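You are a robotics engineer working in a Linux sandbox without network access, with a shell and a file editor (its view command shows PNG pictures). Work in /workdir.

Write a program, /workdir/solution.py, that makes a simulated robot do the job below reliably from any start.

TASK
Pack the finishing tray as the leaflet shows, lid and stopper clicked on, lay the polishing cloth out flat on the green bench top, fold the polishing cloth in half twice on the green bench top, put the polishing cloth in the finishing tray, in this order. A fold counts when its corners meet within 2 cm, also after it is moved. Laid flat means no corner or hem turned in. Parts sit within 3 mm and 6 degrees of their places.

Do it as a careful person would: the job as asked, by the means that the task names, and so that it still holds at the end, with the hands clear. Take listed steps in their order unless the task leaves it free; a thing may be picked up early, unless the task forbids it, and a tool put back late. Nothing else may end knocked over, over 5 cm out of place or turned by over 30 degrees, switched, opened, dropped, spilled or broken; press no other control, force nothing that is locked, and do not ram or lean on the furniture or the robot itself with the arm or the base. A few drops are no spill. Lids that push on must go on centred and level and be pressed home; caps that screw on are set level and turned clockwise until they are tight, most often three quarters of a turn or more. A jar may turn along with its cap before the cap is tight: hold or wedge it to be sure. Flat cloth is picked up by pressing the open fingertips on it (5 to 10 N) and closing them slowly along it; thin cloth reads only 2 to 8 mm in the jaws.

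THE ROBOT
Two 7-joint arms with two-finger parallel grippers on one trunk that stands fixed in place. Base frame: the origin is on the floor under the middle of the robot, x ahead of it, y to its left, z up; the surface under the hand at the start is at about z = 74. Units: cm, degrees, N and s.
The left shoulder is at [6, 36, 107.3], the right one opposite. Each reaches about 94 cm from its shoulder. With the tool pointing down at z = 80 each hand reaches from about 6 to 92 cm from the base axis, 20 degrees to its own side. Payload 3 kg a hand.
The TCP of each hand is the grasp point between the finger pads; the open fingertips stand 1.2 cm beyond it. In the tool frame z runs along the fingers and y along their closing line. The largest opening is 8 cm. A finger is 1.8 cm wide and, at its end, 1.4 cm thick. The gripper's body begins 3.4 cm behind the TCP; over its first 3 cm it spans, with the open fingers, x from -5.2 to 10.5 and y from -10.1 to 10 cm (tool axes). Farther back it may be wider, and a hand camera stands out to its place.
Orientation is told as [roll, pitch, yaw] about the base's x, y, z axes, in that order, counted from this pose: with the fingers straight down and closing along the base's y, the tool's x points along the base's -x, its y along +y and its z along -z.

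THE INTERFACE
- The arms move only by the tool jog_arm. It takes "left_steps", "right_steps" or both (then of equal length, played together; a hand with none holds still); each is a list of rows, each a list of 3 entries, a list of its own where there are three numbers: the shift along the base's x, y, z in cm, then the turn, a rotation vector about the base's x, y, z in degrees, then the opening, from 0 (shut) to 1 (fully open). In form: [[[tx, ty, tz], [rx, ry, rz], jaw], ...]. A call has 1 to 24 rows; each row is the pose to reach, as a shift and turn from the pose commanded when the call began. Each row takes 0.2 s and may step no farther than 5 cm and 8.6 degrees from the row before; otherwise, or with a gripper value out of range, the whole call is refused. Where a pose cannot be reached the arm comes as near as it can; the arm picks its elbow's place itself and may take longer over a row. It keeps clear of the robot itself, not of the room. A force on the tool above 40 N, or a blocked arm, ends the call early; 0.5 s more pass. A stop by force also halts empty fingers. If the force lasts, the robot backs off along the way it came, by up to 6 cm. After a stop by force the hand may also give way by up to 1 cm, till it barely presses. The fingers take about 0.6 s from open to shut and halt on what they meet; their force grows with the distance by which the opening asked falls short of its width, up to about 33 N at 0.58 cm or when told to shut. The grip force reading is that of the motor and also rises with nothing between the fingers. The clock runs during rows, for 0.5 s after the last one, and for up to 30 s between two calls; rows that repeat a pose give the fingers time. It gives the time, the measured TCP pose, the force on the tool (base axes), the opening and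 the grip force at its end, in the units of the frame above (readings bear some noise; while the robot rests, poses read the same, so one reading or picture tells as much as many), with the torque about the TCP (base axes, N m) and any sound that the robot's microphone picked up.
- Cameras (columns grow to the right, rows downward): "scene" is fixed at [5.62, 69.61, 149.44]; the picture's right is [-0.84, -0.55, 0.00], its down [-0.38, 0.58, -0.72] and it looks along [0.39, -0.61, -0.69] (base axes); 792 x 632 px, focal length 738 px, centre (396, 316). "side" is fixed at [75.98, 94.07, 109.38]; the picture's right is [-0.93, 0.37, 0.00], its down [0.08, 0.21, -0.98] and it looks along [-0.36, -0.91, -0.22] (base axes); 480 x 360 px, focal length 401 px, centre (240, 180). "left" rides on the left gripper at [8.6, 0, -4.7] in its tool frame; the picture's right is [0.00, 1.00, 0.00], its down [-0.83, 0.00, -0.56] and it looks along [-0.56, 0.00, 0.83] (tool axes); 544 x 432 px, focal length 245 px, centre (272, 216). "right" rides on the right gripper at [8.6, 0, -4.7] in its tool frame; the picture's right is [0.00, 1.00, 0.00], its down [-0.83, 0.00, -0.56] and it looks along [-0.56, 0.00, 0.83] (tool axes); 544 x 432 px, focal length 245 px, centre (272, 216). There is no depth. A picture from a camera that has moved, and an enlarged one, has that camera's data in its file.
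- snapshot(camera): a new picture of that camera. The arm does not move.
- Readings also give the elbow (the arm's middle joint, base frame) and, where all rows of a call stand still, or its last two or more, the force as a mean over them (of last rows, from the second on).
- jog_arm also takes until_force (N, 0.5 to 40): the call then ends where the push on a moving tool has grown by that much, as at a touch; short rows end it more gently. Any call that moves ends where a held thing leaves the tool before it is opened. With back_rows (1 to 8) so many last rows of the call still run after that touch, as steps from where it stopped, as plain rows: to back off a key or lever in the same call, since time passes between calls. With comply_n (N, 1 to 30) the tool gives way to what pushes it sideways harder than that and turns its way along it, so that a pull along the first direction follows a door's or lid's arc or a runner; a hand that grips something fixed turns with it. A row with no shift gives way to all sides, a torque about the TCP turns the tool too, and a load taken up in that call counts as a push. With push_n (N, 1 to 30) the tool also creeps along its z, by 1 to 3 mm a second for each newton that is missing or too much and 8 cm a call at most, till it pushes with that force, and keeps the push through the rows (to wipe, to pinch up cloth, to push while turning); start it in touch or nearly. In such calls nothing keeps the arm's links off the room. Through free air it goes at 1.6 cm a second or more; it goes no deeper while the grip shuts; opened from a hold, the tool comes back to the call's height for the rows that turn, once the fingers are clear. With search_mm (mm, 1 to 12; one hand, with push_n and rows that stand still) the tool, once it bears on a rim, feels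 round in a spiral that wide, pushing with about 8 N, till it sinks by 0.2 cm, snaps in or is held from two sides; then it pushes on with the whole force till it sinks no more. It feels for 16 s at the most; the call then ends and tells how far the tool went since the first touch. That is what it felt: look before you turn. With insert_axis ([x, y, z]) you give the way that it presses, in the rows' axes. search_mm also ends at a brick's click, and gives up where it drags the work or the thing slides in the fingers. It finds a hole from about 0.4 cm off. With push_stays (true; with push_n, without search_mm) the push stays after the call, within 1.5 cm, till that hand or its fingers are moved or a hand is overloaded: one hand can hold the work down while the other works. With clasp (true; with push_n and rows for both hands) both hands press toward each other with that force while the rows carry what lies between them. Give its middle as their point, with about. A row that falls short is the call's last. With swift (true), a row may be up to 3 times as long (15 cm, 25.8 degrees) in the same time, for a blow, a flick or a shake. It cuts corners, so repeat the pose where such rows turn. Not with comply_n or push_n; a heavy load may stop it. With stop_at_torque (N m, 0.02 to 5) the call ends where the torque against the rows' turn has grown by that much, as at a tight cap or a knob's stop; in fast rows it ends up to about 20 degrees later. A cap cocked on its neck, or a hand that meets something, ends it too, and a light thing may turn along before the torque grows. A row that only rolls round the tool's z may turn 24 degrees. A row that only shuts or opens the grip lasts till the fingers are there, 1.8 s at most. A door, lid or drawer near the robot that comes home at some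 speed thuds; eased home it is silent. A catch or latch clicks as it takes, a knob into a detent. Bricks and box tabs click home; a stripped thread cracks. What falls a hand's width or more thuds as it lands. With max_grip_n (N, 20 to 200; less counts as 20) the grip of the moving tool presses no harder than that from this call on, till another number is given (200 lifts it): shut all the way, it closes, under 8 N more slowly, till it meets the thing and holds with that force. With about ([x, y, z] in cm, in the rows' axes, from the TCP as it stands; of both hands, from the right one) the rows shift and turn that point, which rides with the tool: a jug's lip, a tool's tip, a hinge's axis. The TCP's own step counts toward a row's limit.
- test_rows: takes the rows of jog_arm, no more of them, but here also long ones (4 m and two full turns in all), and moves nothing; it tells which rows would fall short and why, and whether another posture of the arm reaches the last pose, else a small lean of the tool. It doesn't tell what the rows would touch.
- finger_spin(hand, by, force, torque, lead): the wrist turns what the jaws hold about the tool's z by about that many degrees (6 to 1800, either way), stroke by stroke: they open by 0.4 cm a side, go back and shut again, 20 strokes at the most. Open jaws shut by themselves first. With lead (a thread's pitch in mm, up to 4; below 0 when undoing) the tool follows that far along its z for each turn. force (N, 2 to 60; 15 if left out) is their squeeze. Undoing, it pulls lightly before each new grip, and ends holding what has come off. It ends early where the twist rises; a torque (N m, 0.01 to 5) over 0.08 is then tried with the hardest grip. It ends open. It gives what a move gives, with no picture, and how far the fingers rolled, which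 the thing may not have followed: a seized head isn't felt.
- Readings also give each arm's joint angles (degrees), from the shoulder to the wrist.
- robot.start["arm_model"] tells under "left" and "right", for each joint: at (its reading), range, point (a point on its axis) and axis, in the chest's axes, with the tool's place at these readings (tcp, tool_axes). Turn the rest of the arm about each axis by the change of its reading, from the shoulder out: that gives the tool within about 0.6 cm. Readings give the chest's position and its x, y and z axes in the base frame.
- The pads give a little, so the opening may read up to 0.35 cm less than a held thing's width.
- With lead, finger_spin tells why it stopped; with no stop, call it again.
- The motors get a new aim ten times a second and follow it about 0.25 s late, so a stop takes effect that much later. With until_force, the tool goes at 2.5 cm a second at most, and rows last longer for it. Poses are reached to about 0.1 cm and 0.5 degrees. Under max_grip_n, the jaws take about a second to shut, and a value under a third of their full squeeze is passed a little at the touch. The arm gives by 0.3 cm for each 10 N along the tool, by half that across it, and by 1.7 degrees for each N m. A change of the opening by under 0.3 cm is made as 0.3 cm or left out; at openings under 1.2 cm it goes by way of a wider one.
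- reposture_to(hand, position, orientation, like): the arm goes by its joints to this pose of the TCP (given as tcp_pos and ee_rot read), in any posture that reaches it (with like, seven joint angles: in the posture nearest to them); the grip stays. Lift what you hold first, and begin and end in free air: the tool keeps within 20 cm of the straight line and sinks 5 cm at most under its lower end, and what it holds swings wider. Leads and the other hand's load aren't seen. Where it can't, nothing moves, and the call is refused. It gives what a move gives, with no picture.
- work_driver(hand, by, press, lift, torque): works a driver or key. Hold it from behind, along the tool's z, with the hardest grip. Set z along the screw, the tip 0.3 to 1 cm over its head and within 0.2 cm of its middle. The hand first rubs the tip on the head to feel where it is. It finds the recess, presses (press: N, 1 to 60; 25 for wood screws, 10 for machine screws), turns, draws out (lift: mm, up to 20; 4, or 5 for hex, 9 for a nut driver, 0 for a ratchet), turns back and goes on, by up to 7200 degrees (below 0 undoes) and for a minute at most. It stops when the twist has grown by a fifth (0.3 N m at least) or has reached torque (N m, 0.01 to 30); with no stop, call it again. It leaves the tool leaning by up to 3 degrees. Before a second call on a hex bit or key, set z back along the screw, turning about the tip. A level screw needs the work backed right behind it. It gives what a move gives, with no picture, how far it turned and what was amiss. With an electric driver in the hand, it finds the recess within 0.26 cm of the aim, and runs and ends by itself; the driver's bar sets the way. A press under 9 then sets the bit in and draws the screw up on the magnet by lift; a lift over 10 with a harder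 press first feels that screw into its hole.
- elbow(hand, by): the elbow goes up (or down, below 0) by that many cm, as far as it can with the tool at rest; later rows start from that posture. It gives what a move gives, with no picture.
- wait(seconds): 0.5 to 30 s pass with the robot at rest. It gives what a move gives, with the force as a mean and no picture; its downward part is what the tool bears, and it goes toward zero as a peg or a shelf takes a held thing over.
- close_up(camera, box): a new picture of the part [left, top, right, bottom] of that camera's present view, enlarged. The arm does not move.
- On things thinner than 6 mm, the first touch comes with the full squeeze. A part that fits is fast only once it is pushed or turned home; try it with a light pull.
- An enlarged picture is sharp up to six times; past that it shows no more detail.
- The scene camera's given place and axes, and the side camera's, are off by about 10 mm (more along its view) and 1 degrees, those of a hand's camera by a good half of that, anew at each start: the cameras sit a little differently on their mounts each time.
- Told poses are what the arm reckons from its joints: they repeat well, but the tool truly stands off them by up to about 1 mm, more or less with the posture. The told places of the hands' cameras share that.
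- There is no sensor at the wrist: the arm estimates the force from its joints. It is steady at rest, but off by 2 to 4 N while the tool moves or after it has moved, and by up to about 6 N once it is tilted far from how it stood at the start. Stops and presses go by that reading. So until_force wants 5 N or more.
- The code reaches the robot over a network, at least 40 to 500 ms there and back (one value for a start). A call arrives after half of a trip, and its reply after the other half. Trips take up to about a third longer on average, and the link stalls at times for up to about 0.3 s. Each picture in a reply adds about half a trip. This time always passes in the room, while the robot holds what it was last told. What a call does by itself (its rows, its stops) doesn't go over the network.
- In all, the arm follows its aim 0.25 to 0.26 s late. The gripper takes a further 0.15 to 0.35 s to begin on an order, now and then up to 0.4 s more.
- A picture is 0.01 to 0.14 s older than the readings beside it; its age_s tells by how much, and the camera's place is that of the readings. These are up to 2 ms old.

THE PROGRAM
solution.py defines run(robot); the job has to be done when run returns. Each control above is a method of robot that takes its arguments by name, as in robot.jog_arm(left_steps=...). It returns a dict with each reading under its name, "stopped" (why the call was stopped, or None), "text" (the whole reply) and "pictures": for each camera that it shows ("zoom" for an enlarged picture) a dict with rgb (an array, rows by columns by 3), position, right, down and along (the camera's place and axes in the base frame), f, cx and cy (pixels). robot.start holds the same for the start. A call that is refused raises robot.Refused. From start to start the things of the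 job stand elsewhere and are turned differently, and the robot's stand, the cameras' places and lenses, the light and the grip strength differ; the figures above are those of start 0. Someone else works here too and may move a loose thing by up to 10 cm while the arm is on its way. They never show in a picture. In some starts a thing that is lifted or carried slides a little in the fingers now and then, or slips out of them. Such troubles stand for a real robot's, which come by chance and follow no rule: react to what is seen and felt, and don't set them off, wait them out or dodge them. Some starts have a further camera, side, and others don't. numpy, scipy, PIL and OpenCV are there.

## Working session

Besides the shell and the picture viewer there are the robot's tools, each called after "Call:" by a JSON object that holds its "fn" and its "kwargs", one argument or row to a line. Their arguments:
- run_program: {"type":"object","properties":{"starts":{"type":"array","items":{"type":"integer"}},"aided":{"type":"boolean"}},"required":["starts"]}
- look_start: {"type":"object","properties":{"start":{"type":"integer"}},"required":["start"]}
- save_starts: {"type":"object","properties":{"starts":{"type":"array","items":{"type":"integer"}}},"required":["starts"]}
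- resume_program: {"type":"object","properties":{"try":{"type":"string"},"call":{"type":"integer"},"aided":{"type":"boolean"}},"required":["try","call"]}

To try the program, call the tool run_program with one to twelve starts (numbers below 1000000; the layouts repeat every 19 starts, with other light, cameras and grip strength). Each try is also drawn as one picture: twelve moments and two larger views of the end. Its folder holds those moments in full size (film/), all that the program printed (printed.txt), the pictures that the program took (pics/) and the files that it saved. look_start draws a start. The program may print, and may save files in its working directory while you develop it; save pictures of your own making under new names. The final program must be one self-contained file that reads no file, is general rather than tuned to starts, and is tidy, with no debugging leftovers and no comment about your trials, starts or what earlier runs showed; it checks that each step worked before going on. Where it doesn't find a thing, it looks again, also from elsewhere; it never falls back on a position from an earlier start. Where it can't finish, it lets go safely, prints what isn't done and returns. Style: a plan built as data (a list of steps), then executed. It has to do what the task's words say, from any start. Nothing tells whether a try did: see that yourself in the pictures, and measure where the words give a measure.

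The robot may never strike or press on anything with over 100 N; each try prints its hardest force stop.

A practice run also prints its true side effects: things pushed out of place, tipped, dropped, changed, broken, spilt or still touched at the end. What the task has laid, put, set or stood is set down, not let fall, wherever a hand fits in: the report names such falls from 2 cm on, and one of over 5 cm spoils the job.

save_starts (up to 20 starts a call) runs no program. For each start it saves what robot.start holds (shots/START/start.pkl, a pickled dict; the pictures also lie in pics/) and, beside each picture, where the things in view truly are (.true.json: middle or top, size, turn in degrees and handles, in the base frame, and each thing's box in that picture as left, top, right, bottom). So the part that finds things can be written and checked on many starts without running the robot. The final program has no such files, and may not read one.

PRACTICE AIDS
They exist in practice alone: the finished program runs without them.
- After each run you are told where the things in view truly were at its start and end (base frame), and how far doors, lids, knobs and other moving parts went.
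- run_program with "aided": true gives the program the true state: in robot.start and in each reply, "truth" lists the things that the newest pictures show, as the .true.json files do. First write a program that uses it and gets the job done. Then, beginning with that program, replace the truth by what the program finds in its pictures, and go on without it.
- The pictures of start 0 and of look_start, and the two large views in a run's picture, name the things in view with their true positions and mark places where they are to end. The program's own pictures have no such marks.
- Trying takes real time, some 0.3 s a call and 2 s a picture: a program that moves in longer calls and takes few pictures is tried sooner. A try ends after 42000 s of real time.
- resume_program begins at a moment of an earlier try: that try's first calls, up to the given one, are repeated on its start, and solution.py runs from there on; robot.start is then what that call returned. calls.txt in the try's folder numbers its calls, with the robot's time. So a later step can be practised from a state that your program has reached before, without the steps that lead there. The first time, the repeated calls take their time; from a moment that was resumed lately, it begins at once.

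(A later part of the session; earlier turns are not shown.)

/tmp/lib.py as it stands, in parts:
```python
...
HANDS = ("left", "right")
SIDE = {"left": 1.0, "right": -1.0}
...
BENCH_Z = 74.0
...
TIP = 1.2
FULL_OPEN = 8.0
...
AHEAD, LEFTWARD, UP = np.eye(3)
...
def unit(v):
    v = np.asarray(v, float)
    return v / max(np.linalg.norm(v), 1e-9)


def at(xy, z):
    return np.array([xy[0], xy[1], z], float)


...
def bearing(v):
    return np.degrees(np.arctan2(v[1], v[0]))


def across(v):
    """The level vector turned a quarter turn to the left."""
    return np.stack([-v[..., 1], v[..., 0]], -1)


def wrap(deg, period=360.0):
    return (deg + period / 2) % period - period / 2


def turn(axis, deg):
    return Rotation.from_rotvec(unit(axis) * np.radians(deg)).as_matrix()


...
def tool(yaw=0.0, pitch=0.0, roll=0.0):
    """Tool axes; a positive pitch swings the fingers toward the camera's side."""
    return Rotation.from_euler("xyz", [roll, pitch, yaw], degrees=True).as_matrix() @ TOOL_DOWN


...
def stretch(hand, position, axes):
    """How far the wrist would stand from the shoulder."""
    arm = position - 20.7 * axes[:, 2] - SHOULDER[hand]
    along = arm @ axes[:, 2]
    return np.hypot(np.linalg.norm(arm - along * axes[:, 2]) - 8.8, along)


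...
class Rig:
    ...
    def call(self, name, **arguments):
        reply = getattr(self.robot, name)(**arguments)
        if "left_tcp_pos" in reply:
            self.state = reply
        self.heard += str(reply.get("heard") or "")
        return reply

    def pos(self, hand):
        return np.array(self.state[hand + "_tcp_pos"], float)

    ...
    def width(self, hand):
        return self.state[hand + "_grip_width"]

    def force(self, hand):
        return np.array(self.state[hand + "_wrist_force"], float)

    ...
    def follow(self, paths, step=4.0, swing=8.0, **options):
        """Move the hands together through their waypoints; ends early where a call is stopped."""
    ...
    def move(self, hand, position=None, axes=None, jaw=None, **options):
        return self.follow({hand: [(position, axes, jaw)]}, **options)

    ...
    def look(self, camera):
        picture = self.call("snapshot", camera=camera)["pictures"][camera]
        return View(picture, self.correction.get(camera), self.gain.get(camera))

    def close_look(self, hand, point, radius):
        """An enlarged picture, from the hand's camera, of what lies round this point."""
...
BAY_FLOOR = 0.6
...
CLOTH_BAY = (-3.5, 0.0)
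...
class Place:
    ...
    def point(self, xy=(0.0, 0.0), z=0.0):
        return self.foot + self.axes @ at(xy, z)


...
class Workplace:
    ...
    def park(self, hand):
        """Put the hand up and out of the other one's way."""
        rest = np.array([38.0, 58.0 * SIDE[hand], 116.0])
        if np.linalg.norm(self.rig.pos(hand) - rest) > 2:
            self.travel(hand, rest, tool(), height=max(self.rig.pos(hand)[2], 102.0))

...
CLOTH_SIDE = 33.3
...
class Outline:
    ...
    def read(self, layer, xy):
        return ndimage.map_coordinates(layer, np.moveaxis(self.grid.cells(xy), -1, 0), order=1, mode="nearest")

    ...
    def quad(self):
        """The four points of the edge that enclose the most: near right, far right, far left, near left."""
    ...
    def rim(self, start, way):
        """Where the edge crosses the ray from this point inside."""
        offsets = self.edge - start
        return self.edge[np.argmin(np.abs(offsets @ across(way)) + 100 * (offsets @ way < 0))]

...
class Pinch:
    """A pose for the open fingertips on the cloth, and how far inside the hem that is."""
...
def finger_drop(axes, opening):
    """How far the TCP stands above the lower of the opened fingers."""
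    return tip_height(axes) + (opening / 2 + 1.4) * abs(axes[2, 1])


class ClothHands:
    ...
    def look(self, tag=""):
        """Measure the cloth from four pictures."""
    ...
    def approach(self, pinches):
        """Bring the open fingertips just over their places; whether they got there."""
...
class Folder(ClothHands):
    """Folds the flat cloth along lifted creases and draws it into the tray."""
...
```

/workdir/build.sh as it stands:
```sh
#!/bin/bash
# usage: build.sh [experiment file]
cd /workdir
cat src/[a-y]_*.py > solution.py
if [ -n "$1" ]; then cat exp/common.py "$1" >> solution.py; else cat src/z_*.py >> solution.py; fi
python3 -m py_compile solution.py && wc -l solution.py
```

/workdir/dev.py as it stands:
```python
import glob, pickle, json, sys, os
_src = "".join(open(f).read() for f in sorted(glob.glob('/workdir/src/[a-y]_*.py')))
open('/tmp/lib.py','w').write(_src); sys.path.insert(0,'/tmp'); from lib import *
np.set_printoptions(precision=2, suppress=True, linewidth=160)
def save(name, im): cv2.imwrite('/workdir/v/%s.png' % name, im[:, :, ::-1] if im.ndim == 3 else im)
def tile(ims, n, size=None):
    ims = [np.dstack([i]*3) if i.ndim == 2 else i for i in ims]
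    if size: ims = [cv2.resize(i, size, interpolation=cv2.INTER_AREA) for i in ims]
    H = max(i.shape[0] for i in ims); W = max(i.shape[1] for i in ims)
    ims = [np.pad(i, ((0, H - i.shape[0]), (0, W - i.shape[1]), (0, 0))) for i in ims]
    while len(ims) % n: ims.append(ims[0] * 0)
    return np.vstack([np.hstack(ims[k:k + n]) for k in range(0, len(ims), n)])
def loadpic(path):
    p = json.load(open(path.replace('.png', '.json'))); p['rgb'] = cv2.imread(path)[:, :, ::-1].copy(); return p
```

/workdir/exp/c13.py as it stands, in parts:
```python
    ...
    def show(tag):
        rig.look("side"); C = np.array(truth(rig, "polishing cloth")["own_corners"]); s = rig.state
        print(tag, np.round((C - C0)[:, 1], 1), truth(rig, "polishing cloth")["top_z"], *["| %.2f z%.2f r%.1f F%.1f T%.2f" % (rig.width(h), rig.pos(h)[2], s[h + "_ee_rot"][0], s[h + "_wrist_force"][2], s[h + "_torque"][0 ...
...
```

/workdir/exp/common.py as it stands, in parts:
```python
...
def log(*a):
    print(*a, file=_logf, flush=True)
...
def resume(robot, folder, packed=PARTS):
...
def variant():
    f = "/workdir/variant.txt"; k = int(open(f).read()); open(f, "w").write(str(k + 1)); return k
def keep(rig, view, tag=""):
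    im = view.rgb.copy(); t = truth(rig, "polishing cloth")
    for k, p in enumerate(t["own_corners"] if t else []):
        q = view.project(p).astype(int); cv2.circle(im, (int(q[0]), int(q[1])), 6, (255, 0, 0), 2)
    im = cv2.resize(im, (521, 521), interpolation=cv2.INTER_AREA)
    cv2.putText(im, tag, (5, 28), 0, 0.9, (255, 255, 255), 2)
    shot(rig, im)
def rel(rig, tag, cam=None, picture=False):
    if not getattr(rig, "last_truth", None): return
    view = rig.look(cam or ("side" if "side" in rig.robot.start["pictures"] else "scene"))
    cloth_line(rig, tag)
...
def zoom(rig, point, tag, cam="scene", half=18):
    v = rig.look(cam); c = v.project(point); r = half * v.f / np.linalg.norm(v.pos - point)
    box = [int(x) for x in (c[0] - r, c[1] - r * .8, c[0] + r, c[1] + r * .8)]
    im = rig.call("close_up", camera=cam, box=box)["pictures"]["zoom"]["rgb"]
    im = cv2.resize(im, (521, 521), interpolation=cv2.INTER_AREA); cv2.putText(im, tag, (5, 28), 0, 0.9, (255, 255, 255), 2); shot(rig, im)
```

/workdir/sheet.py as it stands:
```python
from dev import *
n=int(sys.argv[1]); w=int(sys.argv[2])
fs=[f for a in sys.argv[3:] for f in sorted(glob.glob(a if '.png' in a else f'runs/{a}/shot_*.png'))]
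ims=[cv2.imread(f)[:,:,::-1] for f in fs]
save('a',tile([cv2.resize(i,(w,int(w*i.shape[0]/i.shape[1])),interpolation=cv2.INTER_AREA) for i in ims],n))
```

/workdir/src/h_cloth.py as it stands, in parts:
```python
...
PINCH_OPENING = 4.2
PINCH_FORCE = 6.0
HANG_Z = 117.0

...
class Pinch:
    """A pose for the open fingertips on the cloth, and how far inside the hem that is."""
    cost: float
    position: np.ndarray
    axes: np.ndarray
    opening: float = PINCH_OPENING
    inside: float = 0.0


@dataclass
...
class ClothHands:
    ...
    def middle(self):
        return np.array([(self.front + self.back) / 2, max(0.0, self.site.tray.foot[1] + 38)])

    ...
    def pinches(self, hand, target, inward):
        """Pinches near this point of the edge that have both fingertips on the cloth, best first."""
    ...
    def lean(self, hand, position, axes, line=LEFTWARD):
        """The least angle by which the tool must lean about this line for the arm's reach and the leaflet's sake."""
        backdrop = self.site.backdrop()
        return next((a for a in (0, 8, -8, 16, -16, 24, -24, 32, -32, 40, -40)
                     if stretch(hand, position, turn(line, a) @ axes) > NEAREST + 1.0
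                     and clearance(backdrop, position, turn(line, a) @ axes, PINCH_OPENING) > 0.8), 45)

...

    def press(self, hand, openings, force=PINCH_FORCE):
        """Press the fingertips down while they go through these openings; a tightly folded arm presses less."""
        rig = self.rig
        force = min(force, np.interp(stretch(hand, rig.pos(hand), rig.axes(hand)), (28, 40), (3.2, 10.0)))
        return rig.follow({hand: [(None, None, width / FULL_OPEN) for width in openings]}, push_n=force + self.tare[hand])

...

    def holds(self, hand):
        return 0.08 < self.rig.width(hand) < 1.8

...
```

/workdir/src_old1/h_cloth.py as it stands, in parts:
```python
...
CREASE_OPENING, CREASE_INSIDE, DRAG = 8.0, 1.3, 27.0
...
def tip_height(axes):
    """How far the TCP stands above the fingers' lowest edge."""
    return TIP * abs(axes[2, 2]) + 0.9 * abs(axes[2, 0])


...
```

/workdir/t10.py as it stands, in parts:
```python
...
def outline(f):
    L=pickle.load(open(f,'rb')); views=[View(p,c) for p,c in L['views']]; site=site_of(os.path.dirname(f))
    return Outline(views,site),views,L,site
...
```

```bash
cd /workdir && for r in 050_start0 051_start0; do cut -c1-200 runs/$r/log.txt | grep -v "^#.*\(elbow\)" | tail -22; done; python3 sheet.py 4 420 050_start0 051_start0
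```

```text
#7  t=684 (1s) l [33.71, 10.05, 112.53] [0, -3, 0] w7.96 F[0.0, 0.8, -0.2] e17 r [33.71, -26.15, 112.46] [0, -2, 0] w7.96 F[2.1, -0.2, -2.3] e25  
CLOTH #9 look1 fold2 A273 sides [16.3 15.7 16.3 15.8] 35.3,1.4,0.1 35.5,2.9,0.2 35.3,2.9,0.1 35.6,2.7,0.1 | spread 1.5 top 1.6 open 0.26
#10  t=688 (3s) l [38.0, 58.01, 116.03] [0, 0, 0] w7.96 F[0.1, 1.4, -0.4] e30  
poses [('right', array([43.8, -5.2, 75.3]), 0, array([ 0.,  0., -1.]))]
#11  t=691 (2s) r [43.77, -5.18, 85.05] [0, 0, 0] w5.56 F[-1.0, 0.1, 1.9] e14  
#12  t=693 (1s) r [43.82, -5.27, 76.87] [0, 0, 0] w5.56 F[-0.9, 0.8, 0.4] e22  
#13  t=695 (4s) r [43.81, -5.23, 75.53] [0, 0, 0] w5.56 F[-1.3, 0.4, 2.6] e22 stopped in row 6 (right hand): TOUCH was asked; the commanded pose now lies 
#14  t=706 (38s) r [43.81, -5.18, 75.53] [0, 0, 0] w0.28 F[0.7, 0.9, 9.1] e22  
pinch right stretch 41 tare 0.4 z 0.23 w 0.28 
#15  t=707 (4s) r [43.83, -5.22, 78.31] [0, 0, 0] w0.28 F[-0.3, -0.3, 0.5] e22  
CLOTH #16 pinched [0.28] 35.7,1.7,0.1 36.9,1.9,0.3 36.4,1.7,0.2 36.1,2.9,0.1 | spread 1.3 top 4.6 open 0.23
#17  t=708 (6s) r [43.76, -5.24, 84.67] [0, 0, 0] w0.28 F[-0.6, -1.2, 0.0] e22  
CLOTH #18 up 35.7,1.7,0.1 37.1,-2.6,1.9 37.1,-2.9,1.5 36.1,3.0,0.1 | spread 6.1 top 11.0 open 0.20
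#21  t=713 (12s) r [43.66, -24.08, 84.72] [0, 0, -1] w0.28 F[0.4, 1.0, -0.1] e22  
#22  t=716 (10s) r [43.53, -42.95, 84.65] [0, 0, -2] w0.28 F[0.3, 0.2, 0.6] e23  
CLOTH #23 over 35.4,-24.8,0.1 37.0,-38.5,2.7 36.0,-39.0,3.0 35.7,-23.9,0.1 | pairs 0.9 1.2 top 11.0 open 0.29
#24  t=719 (11s) r [43.6, -42.95, 76.42] [0, 0, -2] w0.28 F[0.6, 0.6, 8.6] e24  
CLOTH #25 down 35.4,-24.9,0.1 36.6,-37.7,0.9 35.8,-38.5,0.9 35.7,-24.0,0.1 | spread 14.5 top 3.9 open 0.31
#26  t=723 (18s) r [43.6, -43.02, 76.17] [0, 0, -2] w5.88 F[1.3, -0.1, 3.8] e24  
#27  t=724 (4s) r [43.49, -42.98, 82.02] [0, 0, -2] w5.88 F[-0.9, 0.1, 0.1] e22  
#28  t=726 (1s) r [46.56, -43.05, 94.61] [0, 20, 0] w7.96 F[-1.7, 0.5, -0.5] e20  
CLOTH #30 in 35.4,-24.8,0.1 35.7,-37.9,1.0 35.5,-37.7,0.9 35.7,-23.9,0.1 | spread 14.0 top 3.6 open 0.34
#7  t=683 (1s) l [33.75, 10.11, 112.59] [0, -2, 0] w7.96 F[-0.1, -0.4, -0.1] e17 r [33.8, -25.98, 112.59] [0, -2, 0] w7.96 F[0.2, -0.2, -0.8] e24  
CLOTH #9 look1 fold2 A273 sides [16.2 15.8 16.3 15.8] 35.3,1.4,0.1 35.5,2.9,0.2 35.3,2.9,0.1 35.6,2.7,0.1 | spread 1.5 top 1.6 open 0.26
#10  t=688 (2s) l [37.94, 58.08, 116.08] [0, 1, 0] w7.96 F[-0.6, 0.4, -0.4] e30  
poses [('right', array([43.7, -5.2, 75.3]), -90, array([ 0.,  0., -1.]))]
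#11  t=693 (3s) r [43.69, -5.24, 85.04] [0, 0, -90] w5.56 F[-0.3, 0.6, 0.9] e-13  
#13  t=696 (1s) r [43.7, -5.18, 76.76] [0, 0, -90] w5.56 F[-0.9, 2.3, 0.2] e-14  
#14  t=698 (2s) r [43.76, -5.23, 75.41] [0, 0, -90] w5.56 F[0.9, -0.7, 3.3] e-14  
#15  t=712 (50s) r [43.75, -5.19, 75.36] [0, 0, -90] w0.20 F[0.7, 0.2, 7.7] e-15  
pinch right stretch 41 tare 0.2 z 0.06 w 0.20 
#16  t=713 (4s) r [43.69, -5.22, 77.96] [0, 0, -90] w0.20 F[0.1, 0.1, -1.1] e-14  
CLOTH #17 pinched [0.2] 35.5,1.4,0.1 37.5,2.3,0.4 35.4,2.9,0.2 35.8,2.7,0.1 | spread 2.2 top 4.3 open 0.25
#18  t=715 (5s) r [43.79, -5.17, 84.71] [0, 0, -90] w0.20 F[1.1, 1.1, 0.2] e-13  
CLOTH #19 up 35.5,1.4,0.1 42.4,0.9,1.7 35.4,2.9,0.2 35.8,2.7,0.1 | spread 7.4 top 11.0 open 0.21
#22  t=719 (9s) r [43.67, -24.11, 84.73] [0, 0, -91] w0.20 F[1.4, 0.9, 1.1] e-9  
#23  t=722 (9s) r [43.52, -43.0, 84.74] [0, 0, -92] w0.20 F[-0.3, 0.8, 0.4] e-6  
CLOTH #24 over 37.7,-28.3,0.1 40.9,-38.1,2.4 38.1,-27.1,0.1 38.1,-27.1,0.1 | spread 11.6 top 11.0 open 0.25
#25  t=725 (11s) r [43.53, -43.04, 76.24] [0, 0, -92] w0.20 F[-1.2, -0.1, 2.8] e-13  
CLOTH #26 down 37.5,-28.7,0.2 42.1,-38.0,1.1 37.9,-27.8,0.1 37.9,-27.8,0.1 | spread 11.1 top 3.9 open 0.26
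#27  t=729 (17s) r [43.59, -43.05, 76.16] [0, 0, -92] w5.84 F[1.4, 0.4, 2.2] e-13  
#28  t=730 (4s) r [43.54, -43.03, 82.06] [0, 0, -92] w5.88 F[0.1, 0.7, -0.9] e-11  
#29  t=733 (2s) r [46.48, -43.01, 94.64] [0, 20, 0] w7.88 F[-0.3, 0.4, 0.5] e-4  
CLOTH #31 in 36.8,-28.4,0.1 39.1,-37.8,1.3 37.3,-27.3,0.2 37.2,-27.3,0.1 | spread 10.7 top 3.8 open 0.26
```

View /workdir/v/a.png

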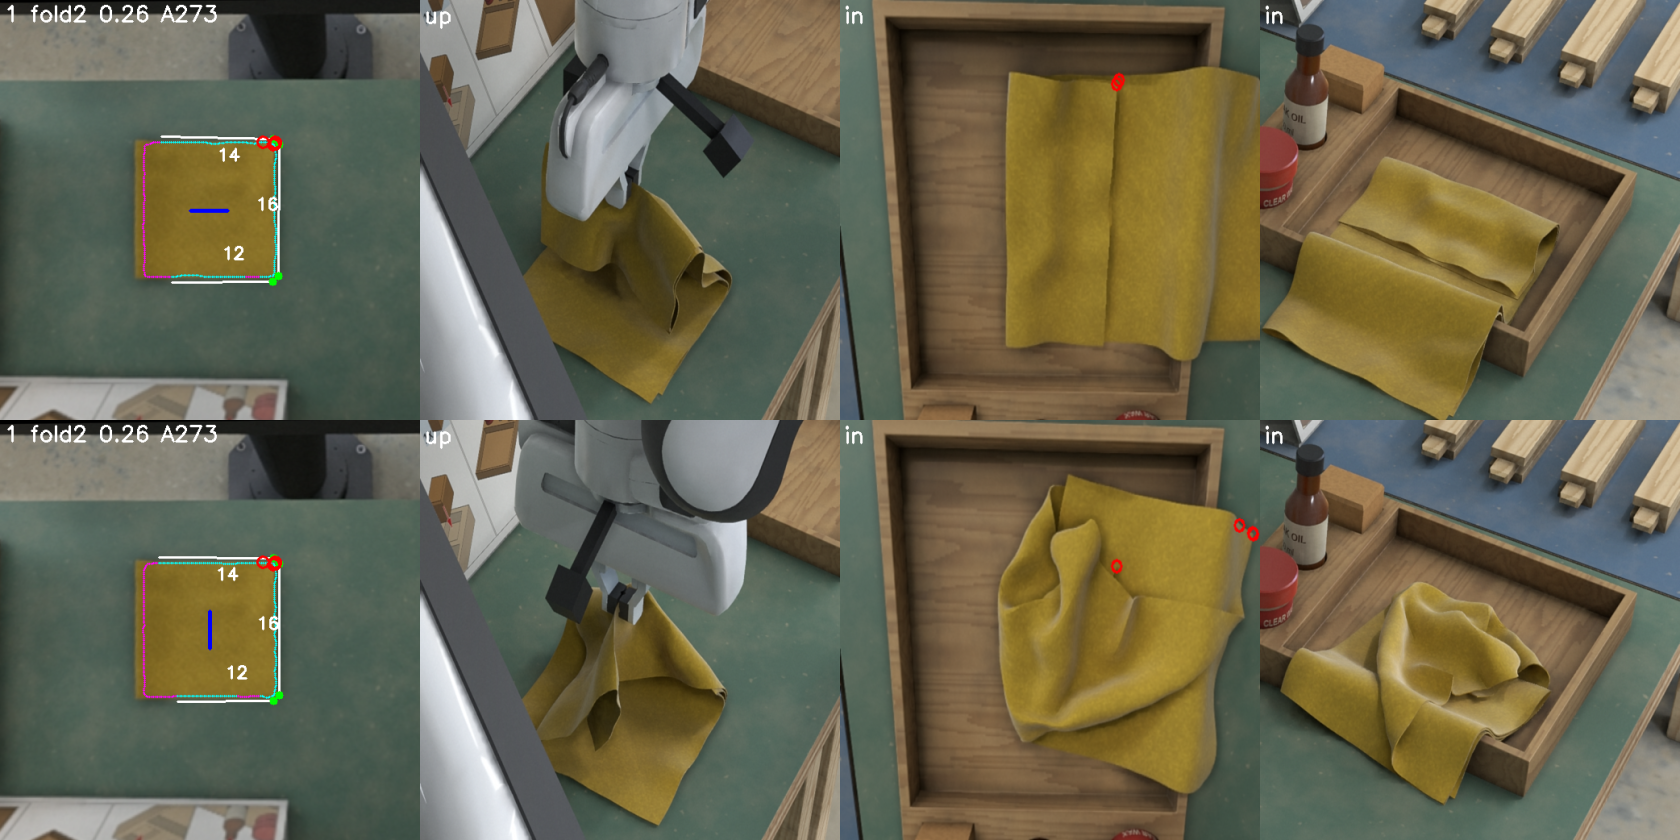

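```bash
cd /workdir && cat > exp/s2.py <<'E'
def sweep(ch, h, edge, out, d, w, roll, force, yaw):
    """inner finger stays d inside the edge"""
    rig = ch.rig; out3 = at(out, 0)
    axes = turn(np.cross(UP, out3), roll) @ tool(yaw)
    spot = at(edge - (d - w / 2) * out, 74.05 + finger_drop(axes, w))
    ch.approach({h: Pinch(0, spot, axes, w)})
    tare = rig.force(h)[2]
    rig.move(h, spot + UP * 0.05, axes, step=0.3, until_force=6.0)
    p = rig.pos(h); n = int(w / 0.3)
    ws = np.r_[[w] * 3, np.linspace(w, 0, n + 1)[1:], 0, 0]; lag = np.r_[w, ws[:-1]]
    rig.follow({h: [(p - out3 * (w - l) / 2 * 0.93, None, x / 8) for x, l in zip(ws, lag)]}, push_n=force + tare)
    rel(rig, "swept %.2f" % rig.width(h))
def run(robot):
    rig, site, pk = resume(robot, "006_start0")
    ch = Folder(site); ch.where = np.array([43., -8]); o = ch.look("fold2")
    mode, d, w, roll = [("spine", 3.0, 4.6, 3), ("open", 3.6, 4.6, 4)][variant() % 2]
    print(mode, d, w, roll)
    site.park("left"); h = "right"
    bay = site.tray.point(CLOTH_BAY, BAY_FLOOR + TIP)
    out = np.array([0, -1.0 if mode == "spine" else 1.0])
    sweep(ch, h, o.rim(o.centre, out), out, d, w, roll, 6.0, 0)
    g = rig.pos(h); zoom(rig, g + [0, -3 * out[1], 0], "swept", "side", 12)
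    if mode == "spine":
        rig.follow({h: [(g + [0, -2, 2], tool(), None), (bay + [0, 16, 4.5], None, None)]}, step=1.5); rel(rig, "before rim")
        rig.follow({h: [(bay + [0, 4, 4.0], None, None), (bay + [0, -3, 2.5], None, None), (bay + [0, -6.0, 0.8], None, None)]}, step=1.5)
    else:
        rig.follow({h: [(g + [0, -5, 9], tool(), None), (g + [0, -12, 18], None, None), (bay + [0, -9, 17.5], None, None)]}, step=2.0); rel(rig, "over")
        zoom(rig, bay + [0, -9, 8], "over")
        rig.follow({h: [(bay + [0, -8.5, 13.5], None, None), (bay + [0, -4, 11.5], None, None), (bay + [0, 1.5, 7], None, None), (bay + [0, 5.0, 2], None, None), (bay + [0, 5.6, 0.8], None, None)]}, step=1.2)
    rel(rig, "down"); p = rig.pos(h)
    rig.follow({h: [(p + at(out, 0) * x / 2, None, x / 8) for x in (1, 2, 3, 3, 3)] + [(p + at(out, 0) * 1.5 + UP * 6, None, None)]}, step=1.5)
    rig.move("right", bay + [3, 0, 20], tool(0, 20), 1.0)
    keep(rig, rig.close_look("right", bay, 13), "in")
    rel(rig, "in", "right"); zoom(rig, bay, "in")
E
echo 0 > variant.txt; ./build.sh exp/s2.py
```

```text
1961 solution.py
```

Call:
{"fn": "resume_program", "kwargs": {
  "try": "036_start0",
  "call": 376,
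  "aided": true
}}

```text
start 0: the program ran to its end; ended at 710 s after 27 calls; force stops 0; side effects: none; picture: runs/052_start0/film.png
truly, at the start (base frame, cm): wax tin middle [37.1, 35.8, 76.0], turned -122.0 degrees; teak oil bottle middle [62.5, 32.5, 78.1], turned 125.0 degrees; cork rubbing block middle [49.5, 9.6, 75.8], turned -16.0 degrees; wax tin lid middle [39.0, 20.8, 74.6], turned 173.0 degrees; bottle stopper middle [46.8, 15.8, 75.2], turned 102.0 degrees; polishing cloth middle [69.9, 19.3, 75.8], its own corners [[64.9, 27.5, 74.2], [57.7, 20.6, 74.1], [79.7, 15.6, 74.1], [72.0, 25.3, 74.1]], 27% lying open; green bench top top [58.5, -10.0, 74.0], turned -90.0 degrees; finishing tray top [43.5, -43.0, 74.6], turned -90.0 degrees; leaflet middle [74.0, -16.7, 87.3], turned -91.0 degrees; finishing tray middle [47.0, -43.0, 75.4], turned -90.0 degrees
truly, at the end (base frame, cm): wax tin middle [58.2, -36.0, 77.2], turned -143.0 degrees; teak oil bottle middle [58.2, -43.7, 79.3], turned 150.0 degrees; cork rubbing block middle [58.0, -51.2, 77.0], turned 88.0 degrees; wax tin lid middle [58.2, -36.0, 79.1], turned 152.0 degrees; bottle stopper middle [58.2, -43.7, 83.5], turned -1.0 degrees; polishing cloth middle [44.4, -43.3, 74.9], its own corners [[37.6, -34.6, 74.7], [38.1, -34.3, 74.9], [37.7, -34.2, 74.8], [37.8, -34.3, 74.7]], 26% lying open; green bench top top [58.5, -10.0, 74.0], turned -90.0 degrees; finishing tray top [43.5, -43.1, 74.6], turned -91.0 degrees; finishing tray middle [47.0, -43.2, 75.4], turned -91.0 degrees; double groove rail middle [49.0, -75.5, 75.1], turned 0.0 degrees; single groove rail middle [42.0, -75.5, 75.1], turned 0.0 degrees; double groove rail middle [56.0, -75.5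, 75.1], turned 0.0 degrees; leaflet middle [74.0, -16.7, 87.3], turned -91.0 degrees; single groove rail middle [35.0, -75.5, 75.1], turned 0.0 degrees
spine 3.0 4.6 3
```

Call:
{"fn": "resume_program", "kwargs": {
  "try": "036_start0",
  "call": 376,
  "aided": true
}}

```text
start 0: the program ran to its end; ended at 718 s after 32 calls; force stops 0; side effects: none; picture: runs/053_start0/film.png
truly, at the start (base frame, cm): wax tin middle [37.1, 35.8, 76.0], turned -122.0 degrees; teak oil bottle middle [62.5, 32.5, 78.1], turned 125.0 degrees; cork rubbing block middle [49.5, 9.6, 75.8], turned -16.0 degrees; wax tin lid middle [39.0, 20.8, 74.6], turned 173.0 degrees; bottle stopper middle [46.8, 15.8, 75.2], turned 102.0 degrees; polishing cloth middle [69.9, 19.3, 75.8], its own corners [[64.9, 27.5, 74.2], [57.7, 20.6, 74.1], [79.7, 15.6, 74.1], [72.0, 25.3, 74.1]], 27% lying open; green bench top top [58.5, -10.0, 74.0], turned -90.0 degrees; finishing tray top [43.5, -43.0, 74.6], turned -90.0 degrees; leaflet middle [74.0, -16.7, 87.3], turned -91.0 degrees; finishing tray middle [47.0, -43.0, 75.4], turned -90.0 degrees
truly, at the end (base frame, cm): wax tin middle [58.2, -36.0, 77.2], turned -143.0 degrees; teak oil bottle middle [58.2, -43.7, 79.3], turned 150.0 degrees; cork rubbing block middle [58.0, -51.2, 77.0], turned 88.0 degrees; wax tin lid middle [58.2, -36.0, 79.1], turned 152.0 degrees; bottle stopper middle [58.2, -43.7, 83.5], turned -1.0 degrees; polishing cloth middle [43.0, -44.3, 76.1], its own corners [[39.0, -37.2, 74.7], [38.1, -35.1, 74.6], [45.5, -40.5, 74.9], [46.7, -40.3, 75.1]], 23% lying open; green bench top top [58.5, -10.0, 74.0], turned -90.0 degrees; finishing tray top [43.5, -43.1, 74.6], turned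 -91.0 degrees; finishing tray middle [47.0, -43.2, 75.4], turned -91.0 degrees; double groove rail middle [49.0, -75.5, 75.1], turned 0.0 degrees; single groove rail middle [42.0, -75.5, 75.1], turned 0.0 degrees; double groove rail middle [56.0, -75.5, 75.1], turned 0.0 degrees; leaflet middle [74.0, -16.7, 87.3], turned -91.0 degrees; single groove rail middle [35.0, -75.5, 75.1], turned 0.0 degrees
open 3.6 4.6 4
```

```bash
cd /workdir && R=$(ls runs | tail -2); for r in $R; do cut -c1-170 runs/$r/log.txt | tail -n +8 | grep -E "CLOTH|w0\.|TOUCH"; done; python3 sheet.py 5 360 $R
```

```text
#14  t=698 (15s) r [43.7, -10.59, 75.54] [3, 0, 0] w0.72 F[-0.4, -2.2, 8.9] e21  
CLOTH #15 swept 0.72 35.7,2.6,0.1 36.0,3.9,0.3 35.7,4.1,0.1 36.1,3.9,0.1 | spread 1.5 top 2.2 open 0.24
#18  t=702 (11s) r [43.45, -26.96, 80.15] [0, 0, 0] w0.32 F[1.0, 1.1, 0.6] e17  
CLOTH #19 before rim 36.7,-14.9,0.1 37.2,-13.8,0.3 36.9,-13.6,0.1 37.1,-13.7,0.1 | spread 1.3 top 7.2 open 0.21
#20  t=706 (19s) r [43.52, -49.03, 76.66] [0, 0, 0] w0.32 F[0.5, 1.9, 4.4] e17  
CLOTH #21 down 37.3,-34.3,0.7 37.8,-34.0,0.9 37.4,-33.9,0.8 37.5,-34.0,0.7 | spread 0.6 top 4.0 open 0.23
CLOTH #25 in 37.6,-34.6,0.7 38.1,-34.3,0.9 37.7,-34.2,0.8 37.8,-34.3,0.7 | spread 0.6 top 2.2 open 0.26
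#15  t=700 (11s) r [43.69, -0.48, 75.89] [-4, 0, 0] w0.36 F[-0.9, 0.6, 9.0] e-9  
CLOTH #16 swept 0.36 35.8,0.8,0.3 37.4,2.6,0.6 36.6,2.2,0.4 36.9,1.7,0.5 | spread 2.4 top 3.4 open 0.23
#19  t=704 (11s) r [43.62, -20.44, 93.37] [0, 0, 0] w0.24 F[0.0, 1.9, 0.6] e7  
#20  t=708 (8s) r [43.51, -52.03, 92.94] [0, 0, 0] w0.24 F[0.6, 0.5, -0.5] e14  
CLOTH #21 over 40.3,-38.2,1.0 41.3,-48.0,17.6 44.8,-49.8,12.6 45.3,-50.3,12.1 | pairs 0.9 6.4 top 19.5 open 0.17
#24  t=711 (9s) r [43.45, -44.28, 85.03] [0, 0, 0] w0.24 F[-0.3, -0.1, 1.4] e8  
#25  t=714 (10s) r [43.54, -37.5, 76.9] [0, 0, 0] w0.24 F[-2.6, -1.1, 14.9] e12  
CLOTH #26 down 39.1,-36.9,0.7 39.5,-35.4,0.6 45.2,-40.4,0.8 46.2,-39.9,1.1 | spread 8.1 top 6.5 open 0.21
CLOTH #30 in 39.0,-37.2,0.7 38.1,-35.1,0.6 45.5,-40.5,0.9 46.7,-40.3,1.1 | spread 10.1 top 5.9 open 0.23
```

View /workdir/v/a.png

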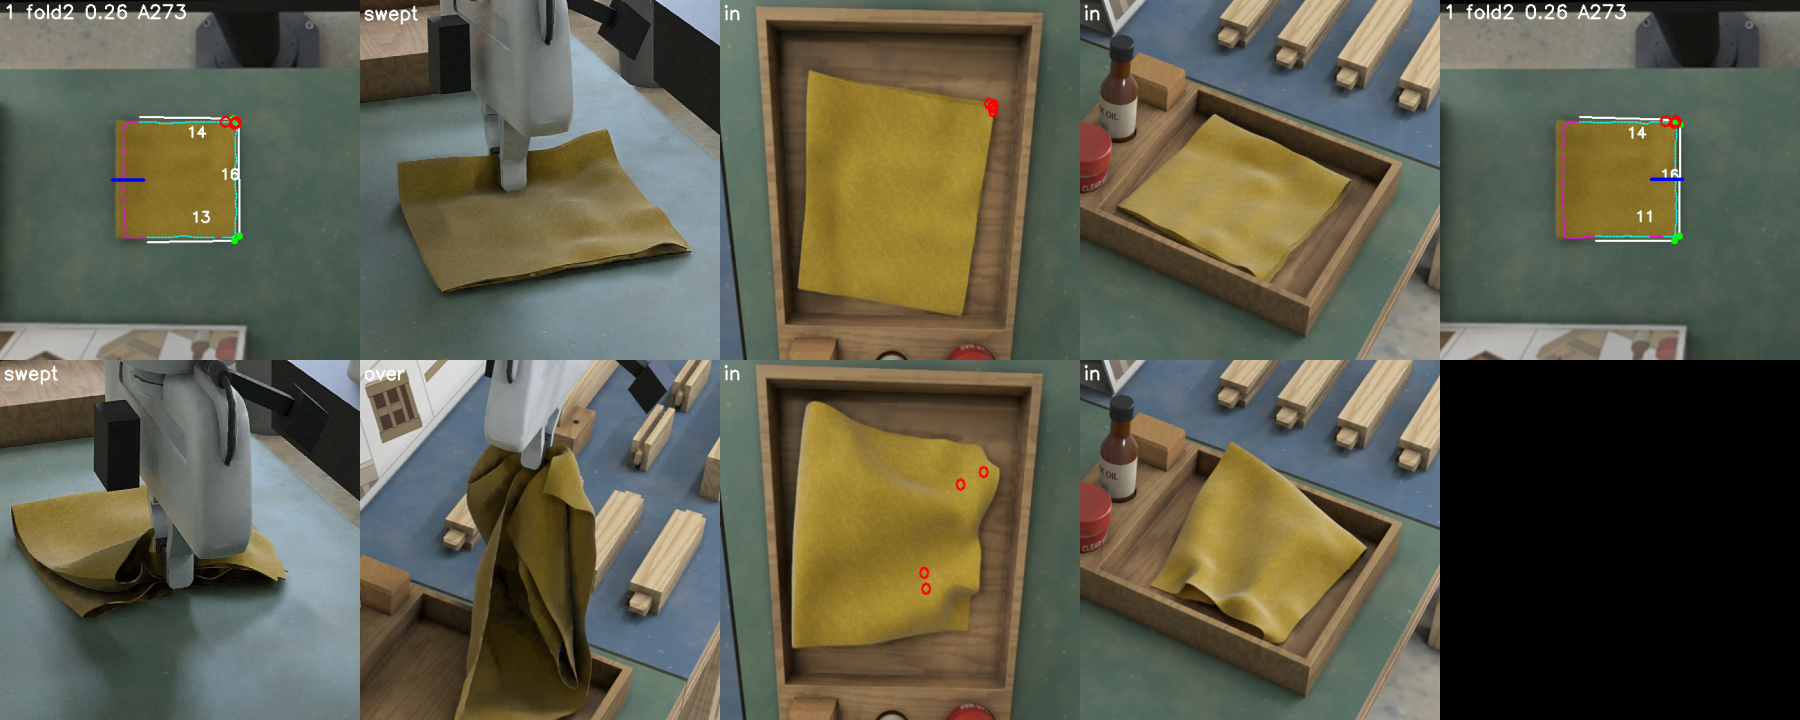

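```bash
cd /workdir && python3 - <<'E'
s=open('src/h_cloth.py').read()
a=s.index('    def press(self'); b=s.index('    def holds(self')
new='''    def press(self, strokes, force=PINCH_FORCE):
        """Keep the fingertips pressed down through {hand: [(shift, opening), ...]}; a tightly folded arm presses less."""
        rig = self.rig
        gentle = min(np.interp(stretch(h, rig.pos(h), rig.axes(h)), (28, 42), (LEAST_FORCE, 10.0)) + self.tare[h] for h in strokes)
        force = max(min(force, gentle), LEAST_FORCE + max(self.tare[h] for h in strokes))
        return rig.follow({h: [(rig.pos(h) + shift, None, width / FULL_OPEN) for shift, width in stroke]
                           for h, stroke in strokes.items()}, push_n=force)

    def pinch(self, pinches, force=PINCH_FORCE):
        """Press the open fingertips on the cloth and close them along it; whether every hand holds it."""
        rig = self.rig
        if not self.approach(pinches):
            return False
        self.tare = {h: float(np.clip(rig.force(h)[2], -1.5, 1.5)) for h in pinches}
        for h, pinch in pinches.items():
            rig.move(h, pinch.position + UP * 0.05, pinch.axes, step=0.3, until_force=6.0)
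        shares = np.r_[[1.0] * 4, np.linspace(1, 0, 15), 0, 0]
        for _ in range(3):
            strokes = {h: [((1 - before) * rig.width(h) * pinch.drift + 0.02 * (k % 2) * rig.axes(h)[:, 0], share * rig.width(h))
                           for k, (before, share) in enumerate(zip(np.r_[1, shares], shares))]
                       for h, pinch in pinches.items() if rig.width(h) > 0.9}
            if not strokes or not self.press(strokes, force)["stopped"]:
                break
        log("pinch", *["%s stretch %.0f tare %.1f z %.2f w %.2f %s" % (h, stretch(h, rig.pos(h), rig.axes(h)), self.tare[h], rig.pos(h)[2] - pinches[h].position[2], rig.width(h), getattr(pinches[h], "why", "")) for h in pinches])
        rig.follow({h: [(rig.pos(h) + UP * 2.5, None, 0.0)] for h in pinches}, step=1.5)
        rel(rig, "pinched %s" % [rig.width(h) for h in pinches])
        return all(self.holds(h) for h in pinches)

'''
s=s[:a]+new+s[b:]
s=s.replace('''    inside: float = 0.0
''','''    inside: float = 0.0
    drift: np.ndarray = 0.0
''',1).replace("PINCH_FORCE = 6.0","PINCH_FORCE = 6.0\nLEAST_FORCE = 3.2")
open('src/h_cloth.py','w').write(s)
E
cat > exp/s3.py <<'E'
def crease(self, outline, ends, way, landing, opening, pitch, force, high, roll, wide):
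    rig, line, poses = self.rig, unit(ends[0] - ends[1]), {}
    for h in HANDS:
        axes = tool(bearing(-SIDE[h] * line), pitch)
        spot = outline.rim(np.mean(ends, 0), SIDE[h] * line) - CREASE_INSIDE * SIDE[h] * line
        poses[h] = (at(spot, BENCH_Z + 0.1 + tip_height(axes)), axes)
    self.pinch({h: Pinch(0.0, *pose, opening) for h, pose in poses.items()}, force)
    centre, spin = (poses["left"][0] + poses["right"][0]) / 2, turn(UP, wrap(bearing(way) + 90 - bearing(line), 180))
    hang = CLOTH_SIDE / 2 - opening / 2
    pole = at(across(way), 0)
    def path(profile, jaw=None, roll=0):
        legs = {h: [at(landing - back * way, position[2] + height) + spin @ at(position - centre, 0)
                    for back, height in profile] for h, (position, _) in poses.items()}
        return {h: [(p, turn(pole, roll or self.lean(h, p, spin @ poses[h][1], pole)) @ spin @ poses[h][1], jaw) for p in legs[h]]
                for h in HANDS}
    rig.follow({h: [(poses[h][0] + UP * (hang - 2), None, None)] + path([(DRAG, hang + 2)])[h] for h in HANDS}, step=2.0)
    rig.call("wait", seconds=1.0)
    rel(rig, "hang")
    a, b = path([(DRAG - 2, hang + 0.5), (DRAG - 12, hang - 3.5), (DRAG - 18, hang / 2 - 1)]), path([(2, high + 0.6), (0, high)], None, roll)
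    rig.follow({h: a[h] + b[h] for h in HANDS}, step=1.6)
    rel(rig, "end"); zoom(rig, at(landing, 76), "end", "scene", 14)
    c = [path([(-wide / 2 * s, high)], wide * s / 8, roll) for s in (.25, .5, .75, 1, 1, 1, 1)]
    rig.follow({h: [x[h][0] for x in c] for h in HANDS})
    rig.follow(path([(-wide / 2, 9)], None, roll), step=1.5)
    self.where = landing - 7 * way
    rel(rig, "free"); zoom(rig, at(landing, 76), "free", "scene", 14)
def run(robot):
    rig, site, pk = resume(robot, "006_start0")
    ch = Folder(site); ch.where = np.array([43., 0]); o = ch.look("fold1")
    V = eval(open("/workdir/variants.txt").read()); v = V[variant() % len(V)]; print(v); log("variant", v)
    corners, bay = o.quad(), site.tray.point(CLOTH_BAY)
    crease(ch, o, [corners[[1, 2]].mean(0), corners[[0, 3]].mean(0)], np.array([0.0, -1.0]), np.array([bay[0], ch.middle[1] - 12]), v[0], -15.0, *v[1:])
E
echo "[(5.6, 4, 0.6, 0, 3.5), (5.6, 9, 1.6, 20, 3.5), (6.5, 6, 3.0, 0, 3.5)]" > variants.txt
echo 0 > variant.txt; ./build.sh exp/s3.py
cat > show.sh <<'E'
#!/bin/bash
# usage: show.sh N COLS WIDTH [regex] -> cloth lines and sheet of the newest N runs
cd /workdir; R=$(ls runs | tail -$1); for r in $R; do echo "== $r"; grep -E "${4:-CLOTH|^variant|^pinch|limit|FAILED|TROUBLE}" runs/$r/log.txt | cut -c1-190; done; python3 sheet.py $2 $3 $R
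E
chmod +x show.sh
```

```text
1966 solution.py
```

Call:
{"fn": "resume_program", "kwargs": {
  "try": "034_start0",
  "call": 349,
  "aided": true
}}

```text
start 0: the program ran to its end; ended at 672 s after 28 calls; force stops 0; side effects: none; picture: runs/054_start0/film.png
truly, at the start (base frame, cm): wax tin middle [37.1, 35.8, 76.0], turned -122.0 degrees; teak oil bottle middle [62.5, 32.5, 78.1], turned 125.0 degrees; cork rubbing block middle [49.5, 9.6, 75.8], turned -16.0 degrees; wax tin lid middle [39.0, 20.8, 74.6], turned 173.0 degrees; bottle stopper middle [46.8, 15.8, 75.2], turned 102.0 degrees; polishing cloth middle [69.9, 19.3, 75.8], its own corners [[64.9, 27.5, 74.2], [57.7, 20.6, 74.1], [79.7, 15.6, 74.1], [72.0, 25.3, 74.1]], 27% lying open; green bench top top [58.5, -10.0, 74.0], turned -90.0 degrees; finishing tray top [43.5, -43.0, 74.6], turned -90.0 degrees; leaflet middle [74.0, -16.7, 87.3], turned -91.0 degrees; finishing tray middle [47.0, -43.0, 75.4], turned -90.0 degrees
truly, at the end (base frame, cm): wax tin middle [58.2, -36.0, 77.2], turned -143.0 degrees; teak oil bottle middle [58.2, -43.7, 79.3], turned 150.0 degrees; cork rubbing block middle [58.0, -51.2, 77.0], turned 88.0 degrees; wax tin lid middle [58.2, -36.0, 79.1], turned 152.0 degrees; bottle stopper middle [58.2, -43.7, 83.5], turned -1.0 degrees; polishing cloth middle [44.8, -4.3, 74.5], its own corners [[35.6, 2.4, 74.1], [36.2, 3.0, 74.1], [42.7, 7.4, 74.2], [42.7, 7.0, 74.1]], 29% lying open; green bench top top [58.5, -10.0, 74.0], turned -90.0 degrees; finishing tray top [43.5, -43.1, 74.6], turned -91.0 degrees; leaflet middle [74.0, -16.7, 87.3], turned -91.0 degrees; finishing tray middle [47.0, -43.2, 75.4], turned -91.0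 degrees
(5.6, 4, 0.6, 0, 3.5)
```

Call:
{"fn": "resume_program", "kwargs": {
  "try": "034_start0",
  "call": 349,
  "aided": true
}}

```text
start 0: the program ran to its end; ended at 672 s after 27 calls; force stops 0; side effects: none; picture: runs/055_start0/film.png
truly, at the start (base frame, cm): wax tin middle [37.1, 35.8, 76.0], turned -122.0 degrees; teak oil bottle middle [62.5, 32.5, 78.1], turned 125.0 degrees; cork rubbing block middle [49.5, 9.6, 75.8], turned -16.0 degrees; wax tin lid middle [39.0, 20.8, 74.6], turned 173.0 degrees; bottle stopper middle [46.8, 15.8, 75.2], turned 102.0 degrees; polishing cloth middle [69.9, 19.3, 75.8], its own corners [[64.9, 27.5, 74.2], [57.7, 20.6, 74.1], [79.7, 15.6, 74.1], [72.0, 25.3, 74.1]], 27% lying open; green bench top top [58.5, -10.0, 74.0], turned -90.0 degrees; finishing tray top [43.5, -43.0, 74.6], turned -90.0 degrees; leaflet middle [74.0, -16.7, 87.3], turned -91.0 degrees; finishing tray middle [47.0, -43.0, 75.4], turned -90.0 degrees
truly, at the end (base frame, cm): wax tin middle [58.2, -36.0, 77.2], turned -143.0 degrees; teak oil bottle middle [58.2, -43.7, 79.3], turned 150.0 degrees; cork rubbing block middle [58.0, -51.2, 77.0], turned 88.0 degrees; wax tin lid middle [58.2, -36.0, 79.1], turned 152.0 degrees; polishing cloth middle [42.9, -5.3, 74.3], its own corners [[34.5, 0.9, 74.1], [34.6, 2.4, 74.2], [34.6, 2.9, 74.1], [35.4, 3.0, 74.1]], 27% lying open; green bench top top [58.5, -10.0, 74.0], turned -90.0 degrees; finishing tray top [43.5, -43.1, 74.6], turned -91.0 degrees; leaflet middle [74.0, -16.7, 87.3], turned -91.0 degrees; finishing tray middle [47.0, -43.2, 75.4], turned -91.0 degrees
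(5.6, 9, 1.6, 20, 3.5)
```

Call:
{"fn": "resume_program", "kwargs": {
  "try": "034_start0",
  "call": 349,
  "aided": true
}}

```text
start 0: the program ran to its end; ended at 667 s after 27 calls; force stops 0; side effects: none; picture: runs/056_start0/film.png
truly, at the start (base frame, cm): wax tin middle [37.1, 35.8, 76.0], turned -122.0 degrees; teak oil bottle middle [62.5, 32.5, 78.1], turned 125.0 degrees; cork rubbing block middle [49.5, 9.6, 75.8], turned -16.0 degrees; wax tin lid middle [39.0, 20.8, 74.6], turned 173.0 degrees; bottle stopper middle [46.8, 15.8, 75.2], turned 102.0 degrees; polishing cloth middle [69.9, 19.3, 75.8], its own corners [[64.9, 27.5, 74.2], [57.7, 20.6, 74.1], [79.7, 15.6, 74.1], [72.0, 25.3, 74.1]], 27% lying open; green bench top top [58.5, -10.0, 74.0], turned -90.0 degrees; finishing tray top [43.5, -43.0, 74.6], turned -90.0 degrees; leaflet middle [74.0, -16.7, 87.3], turned -91.0 degrees; finishing tray middle [47.0, -43.0, 75.4], turned -90.0 degrees
truly, at the end (base frame, cm): wax tin middle [58.2, -36.0, 77.2], turned -143.0 degrees; teak oil bottle middle [58.2, -43.7, 79.3], turned 150.0 degrees; cork rubbing block middle [58.0, -51.2, 77.0], turned 88.0 degrees; wax tin lid middle [58.2, -36.0, 79.1], turned 152.0 degrees; bottle stopper middle [58.2, -43.7, 83.5], turned -1.0 degrees; polishing cloth middle [43.5, -8.3, 74.5], its own corners [[35.5, -2.5, 74.1], [35.5, 0.1, 74.1], [36.4, 1.0, 74.2], [37.1, 0.7, 74.1]], 25% lying open; green bench top top [58.5, -10.0, 74.0], turned -90.0 degrees; finishing tray top [43.5, -43.1, 74.6], turned -91.0 degrees; leaflet middle [74.0, -16.7, 87.3], turned -91.0 degrees; finishing tray middle [47.0, -43.2, 75.4], turned -91.0 degrees
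(6.5, 6, 3.0, 0, 3.5)
```

```bash
cd /workdir && ./show.sh 3 6 300
```

```text
== 054_start0
CLOTH #7 look1 fold1 A552 sides [16.3 32.4 16.3 32.7] 35.1,-16.2,0.4 35.2,16.8,0.2 35.2,17.0,0.1 35.2,-16.8,0.1 | pairs 0.2 0.7 top 0.8 open 0.52
variant (5.6, 4, 0.6, 0, 3.5)
pinch left stretch 54 tare -0.1 z 0.08 w 0.28  right stretch 37 tare -0.1 z 0.14 w 0.20 
CLOTH #15 pinched [0.28, 0.2] 35.5,-14.4,0.2 35.2,14.3,0.1 35.7,15.4,0.1 36.1,-15.7,0.1 | pairs 1.2 1.4 top 4.4 open 0.46
CLOTH #18 hang 35.5,13.6,1.5 35.6,16.8,1.3 39.6,14.3,0.1 40.4,10.0,0.1 | spread 8.4 top 17.7 open 0.10
CLOTH #21 end 35.6,2.5,0.1 36.1,3.1,0.1 42.7,7.5,0.2 42.6,7.1,0.1 | spread 8.7 top 4.4 open 0.27
CLOTH #26 free 35.6,2.4,0.1 36.2,3.0,0.1 42.7,7.4,0.2 42.7,7.0,0.1 | spread 8.7 top 4.3 open 0.29
== 055_start0
CLOTH #7 look1 fold1 A552 sides [16.3 32.3 16.5 32.7] 35.1,-16.2,0.4 35.2,16.8,0.2 35.2,17.0,0.1 35.2,-16.8,0.1 | pairs 0.2 0.7 top 0.8 open 0.52
variant (5.6, 9, 1.6, 20, 3.5)
pinch left stretch 54 tare -0.2 z 0.09 w 0.24  right stretch 37 tare 0.8 z 0.12 w 0.32 
CLOTH #15 pinched [0.24, 0.32] 35.0,-14.1,0.3 34.9,14.3,0.2 34.9,14.6,0.1 35.0,-14.6,0.1 | pairs 0.3 0.5 top 4.4 open 0.45
CLOTH #18 hang 34.8,13.1,1.8 34.3,16.6,2.3 34.6,15.0,0.9 35.1,14.2,0.6 | spread 3.6 top 17.9 open 0.07
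CLOTH #20 end 34.5,1.2,0.1 34.6,2.8,0.2 34.6,3.3,0.1 35.4,3.4,0.1 | spread 2.4 top 3.5 open 0.24
CLOTH #25 free 34.5,0.9,0.1 34.6,2.4,0.2 34.6,2.9,0.1 35.4,3.0,0.1 | spread 2.3 top 1.9 open 0.27
== 056_start0
CLOTH #7 look1 fold1 A552 sides [16.3 32.6 16.2 32.8] 35.1,-16.2,0.4 35.2,16.8,0.2 35.2,17.0,0.1 35.2,-16.8,0.1 | pairs 0.2 0.7 top 0.8 open 0.52
variant (6.5, 6, 3.0, 0, 3.5)
pinch left stretch 53 tare -0.2 z 0.08 w 0.24  right stretch 38 tare 0.0 z 0.13 w 0.32 
CLOTH #15 pinched [0.24, 0.28] 35.1,-12.5,0.3 35.1,12.8,0.1 35.4,13.5,0.1 35.4,-14.0,0.1 | pairs 0.8 1.5 top 5.1 open 0.41
CLOTH #18 hang 35.7,13.4,2.6 35.8,15.0,2.1 37.3,14.4,0.6 36.7,13.7,0.3 | spread 2.7 top 18.3 open 0.07
CLOTH #20 end 35.4,-2.3,0.1 35.2,0.3,0.1 36.2,1.2,0.2 36.8,0.9,0.1 | spread 3.6 top 5.8 open 0.22
CLOTH #25 free 35.5,-2.5,0.1 35.5,0.1,0.1 36.4,1.0,0.2 37.1,0.7,0.1 | spread 3.6 top 4.4 open 0.25
```

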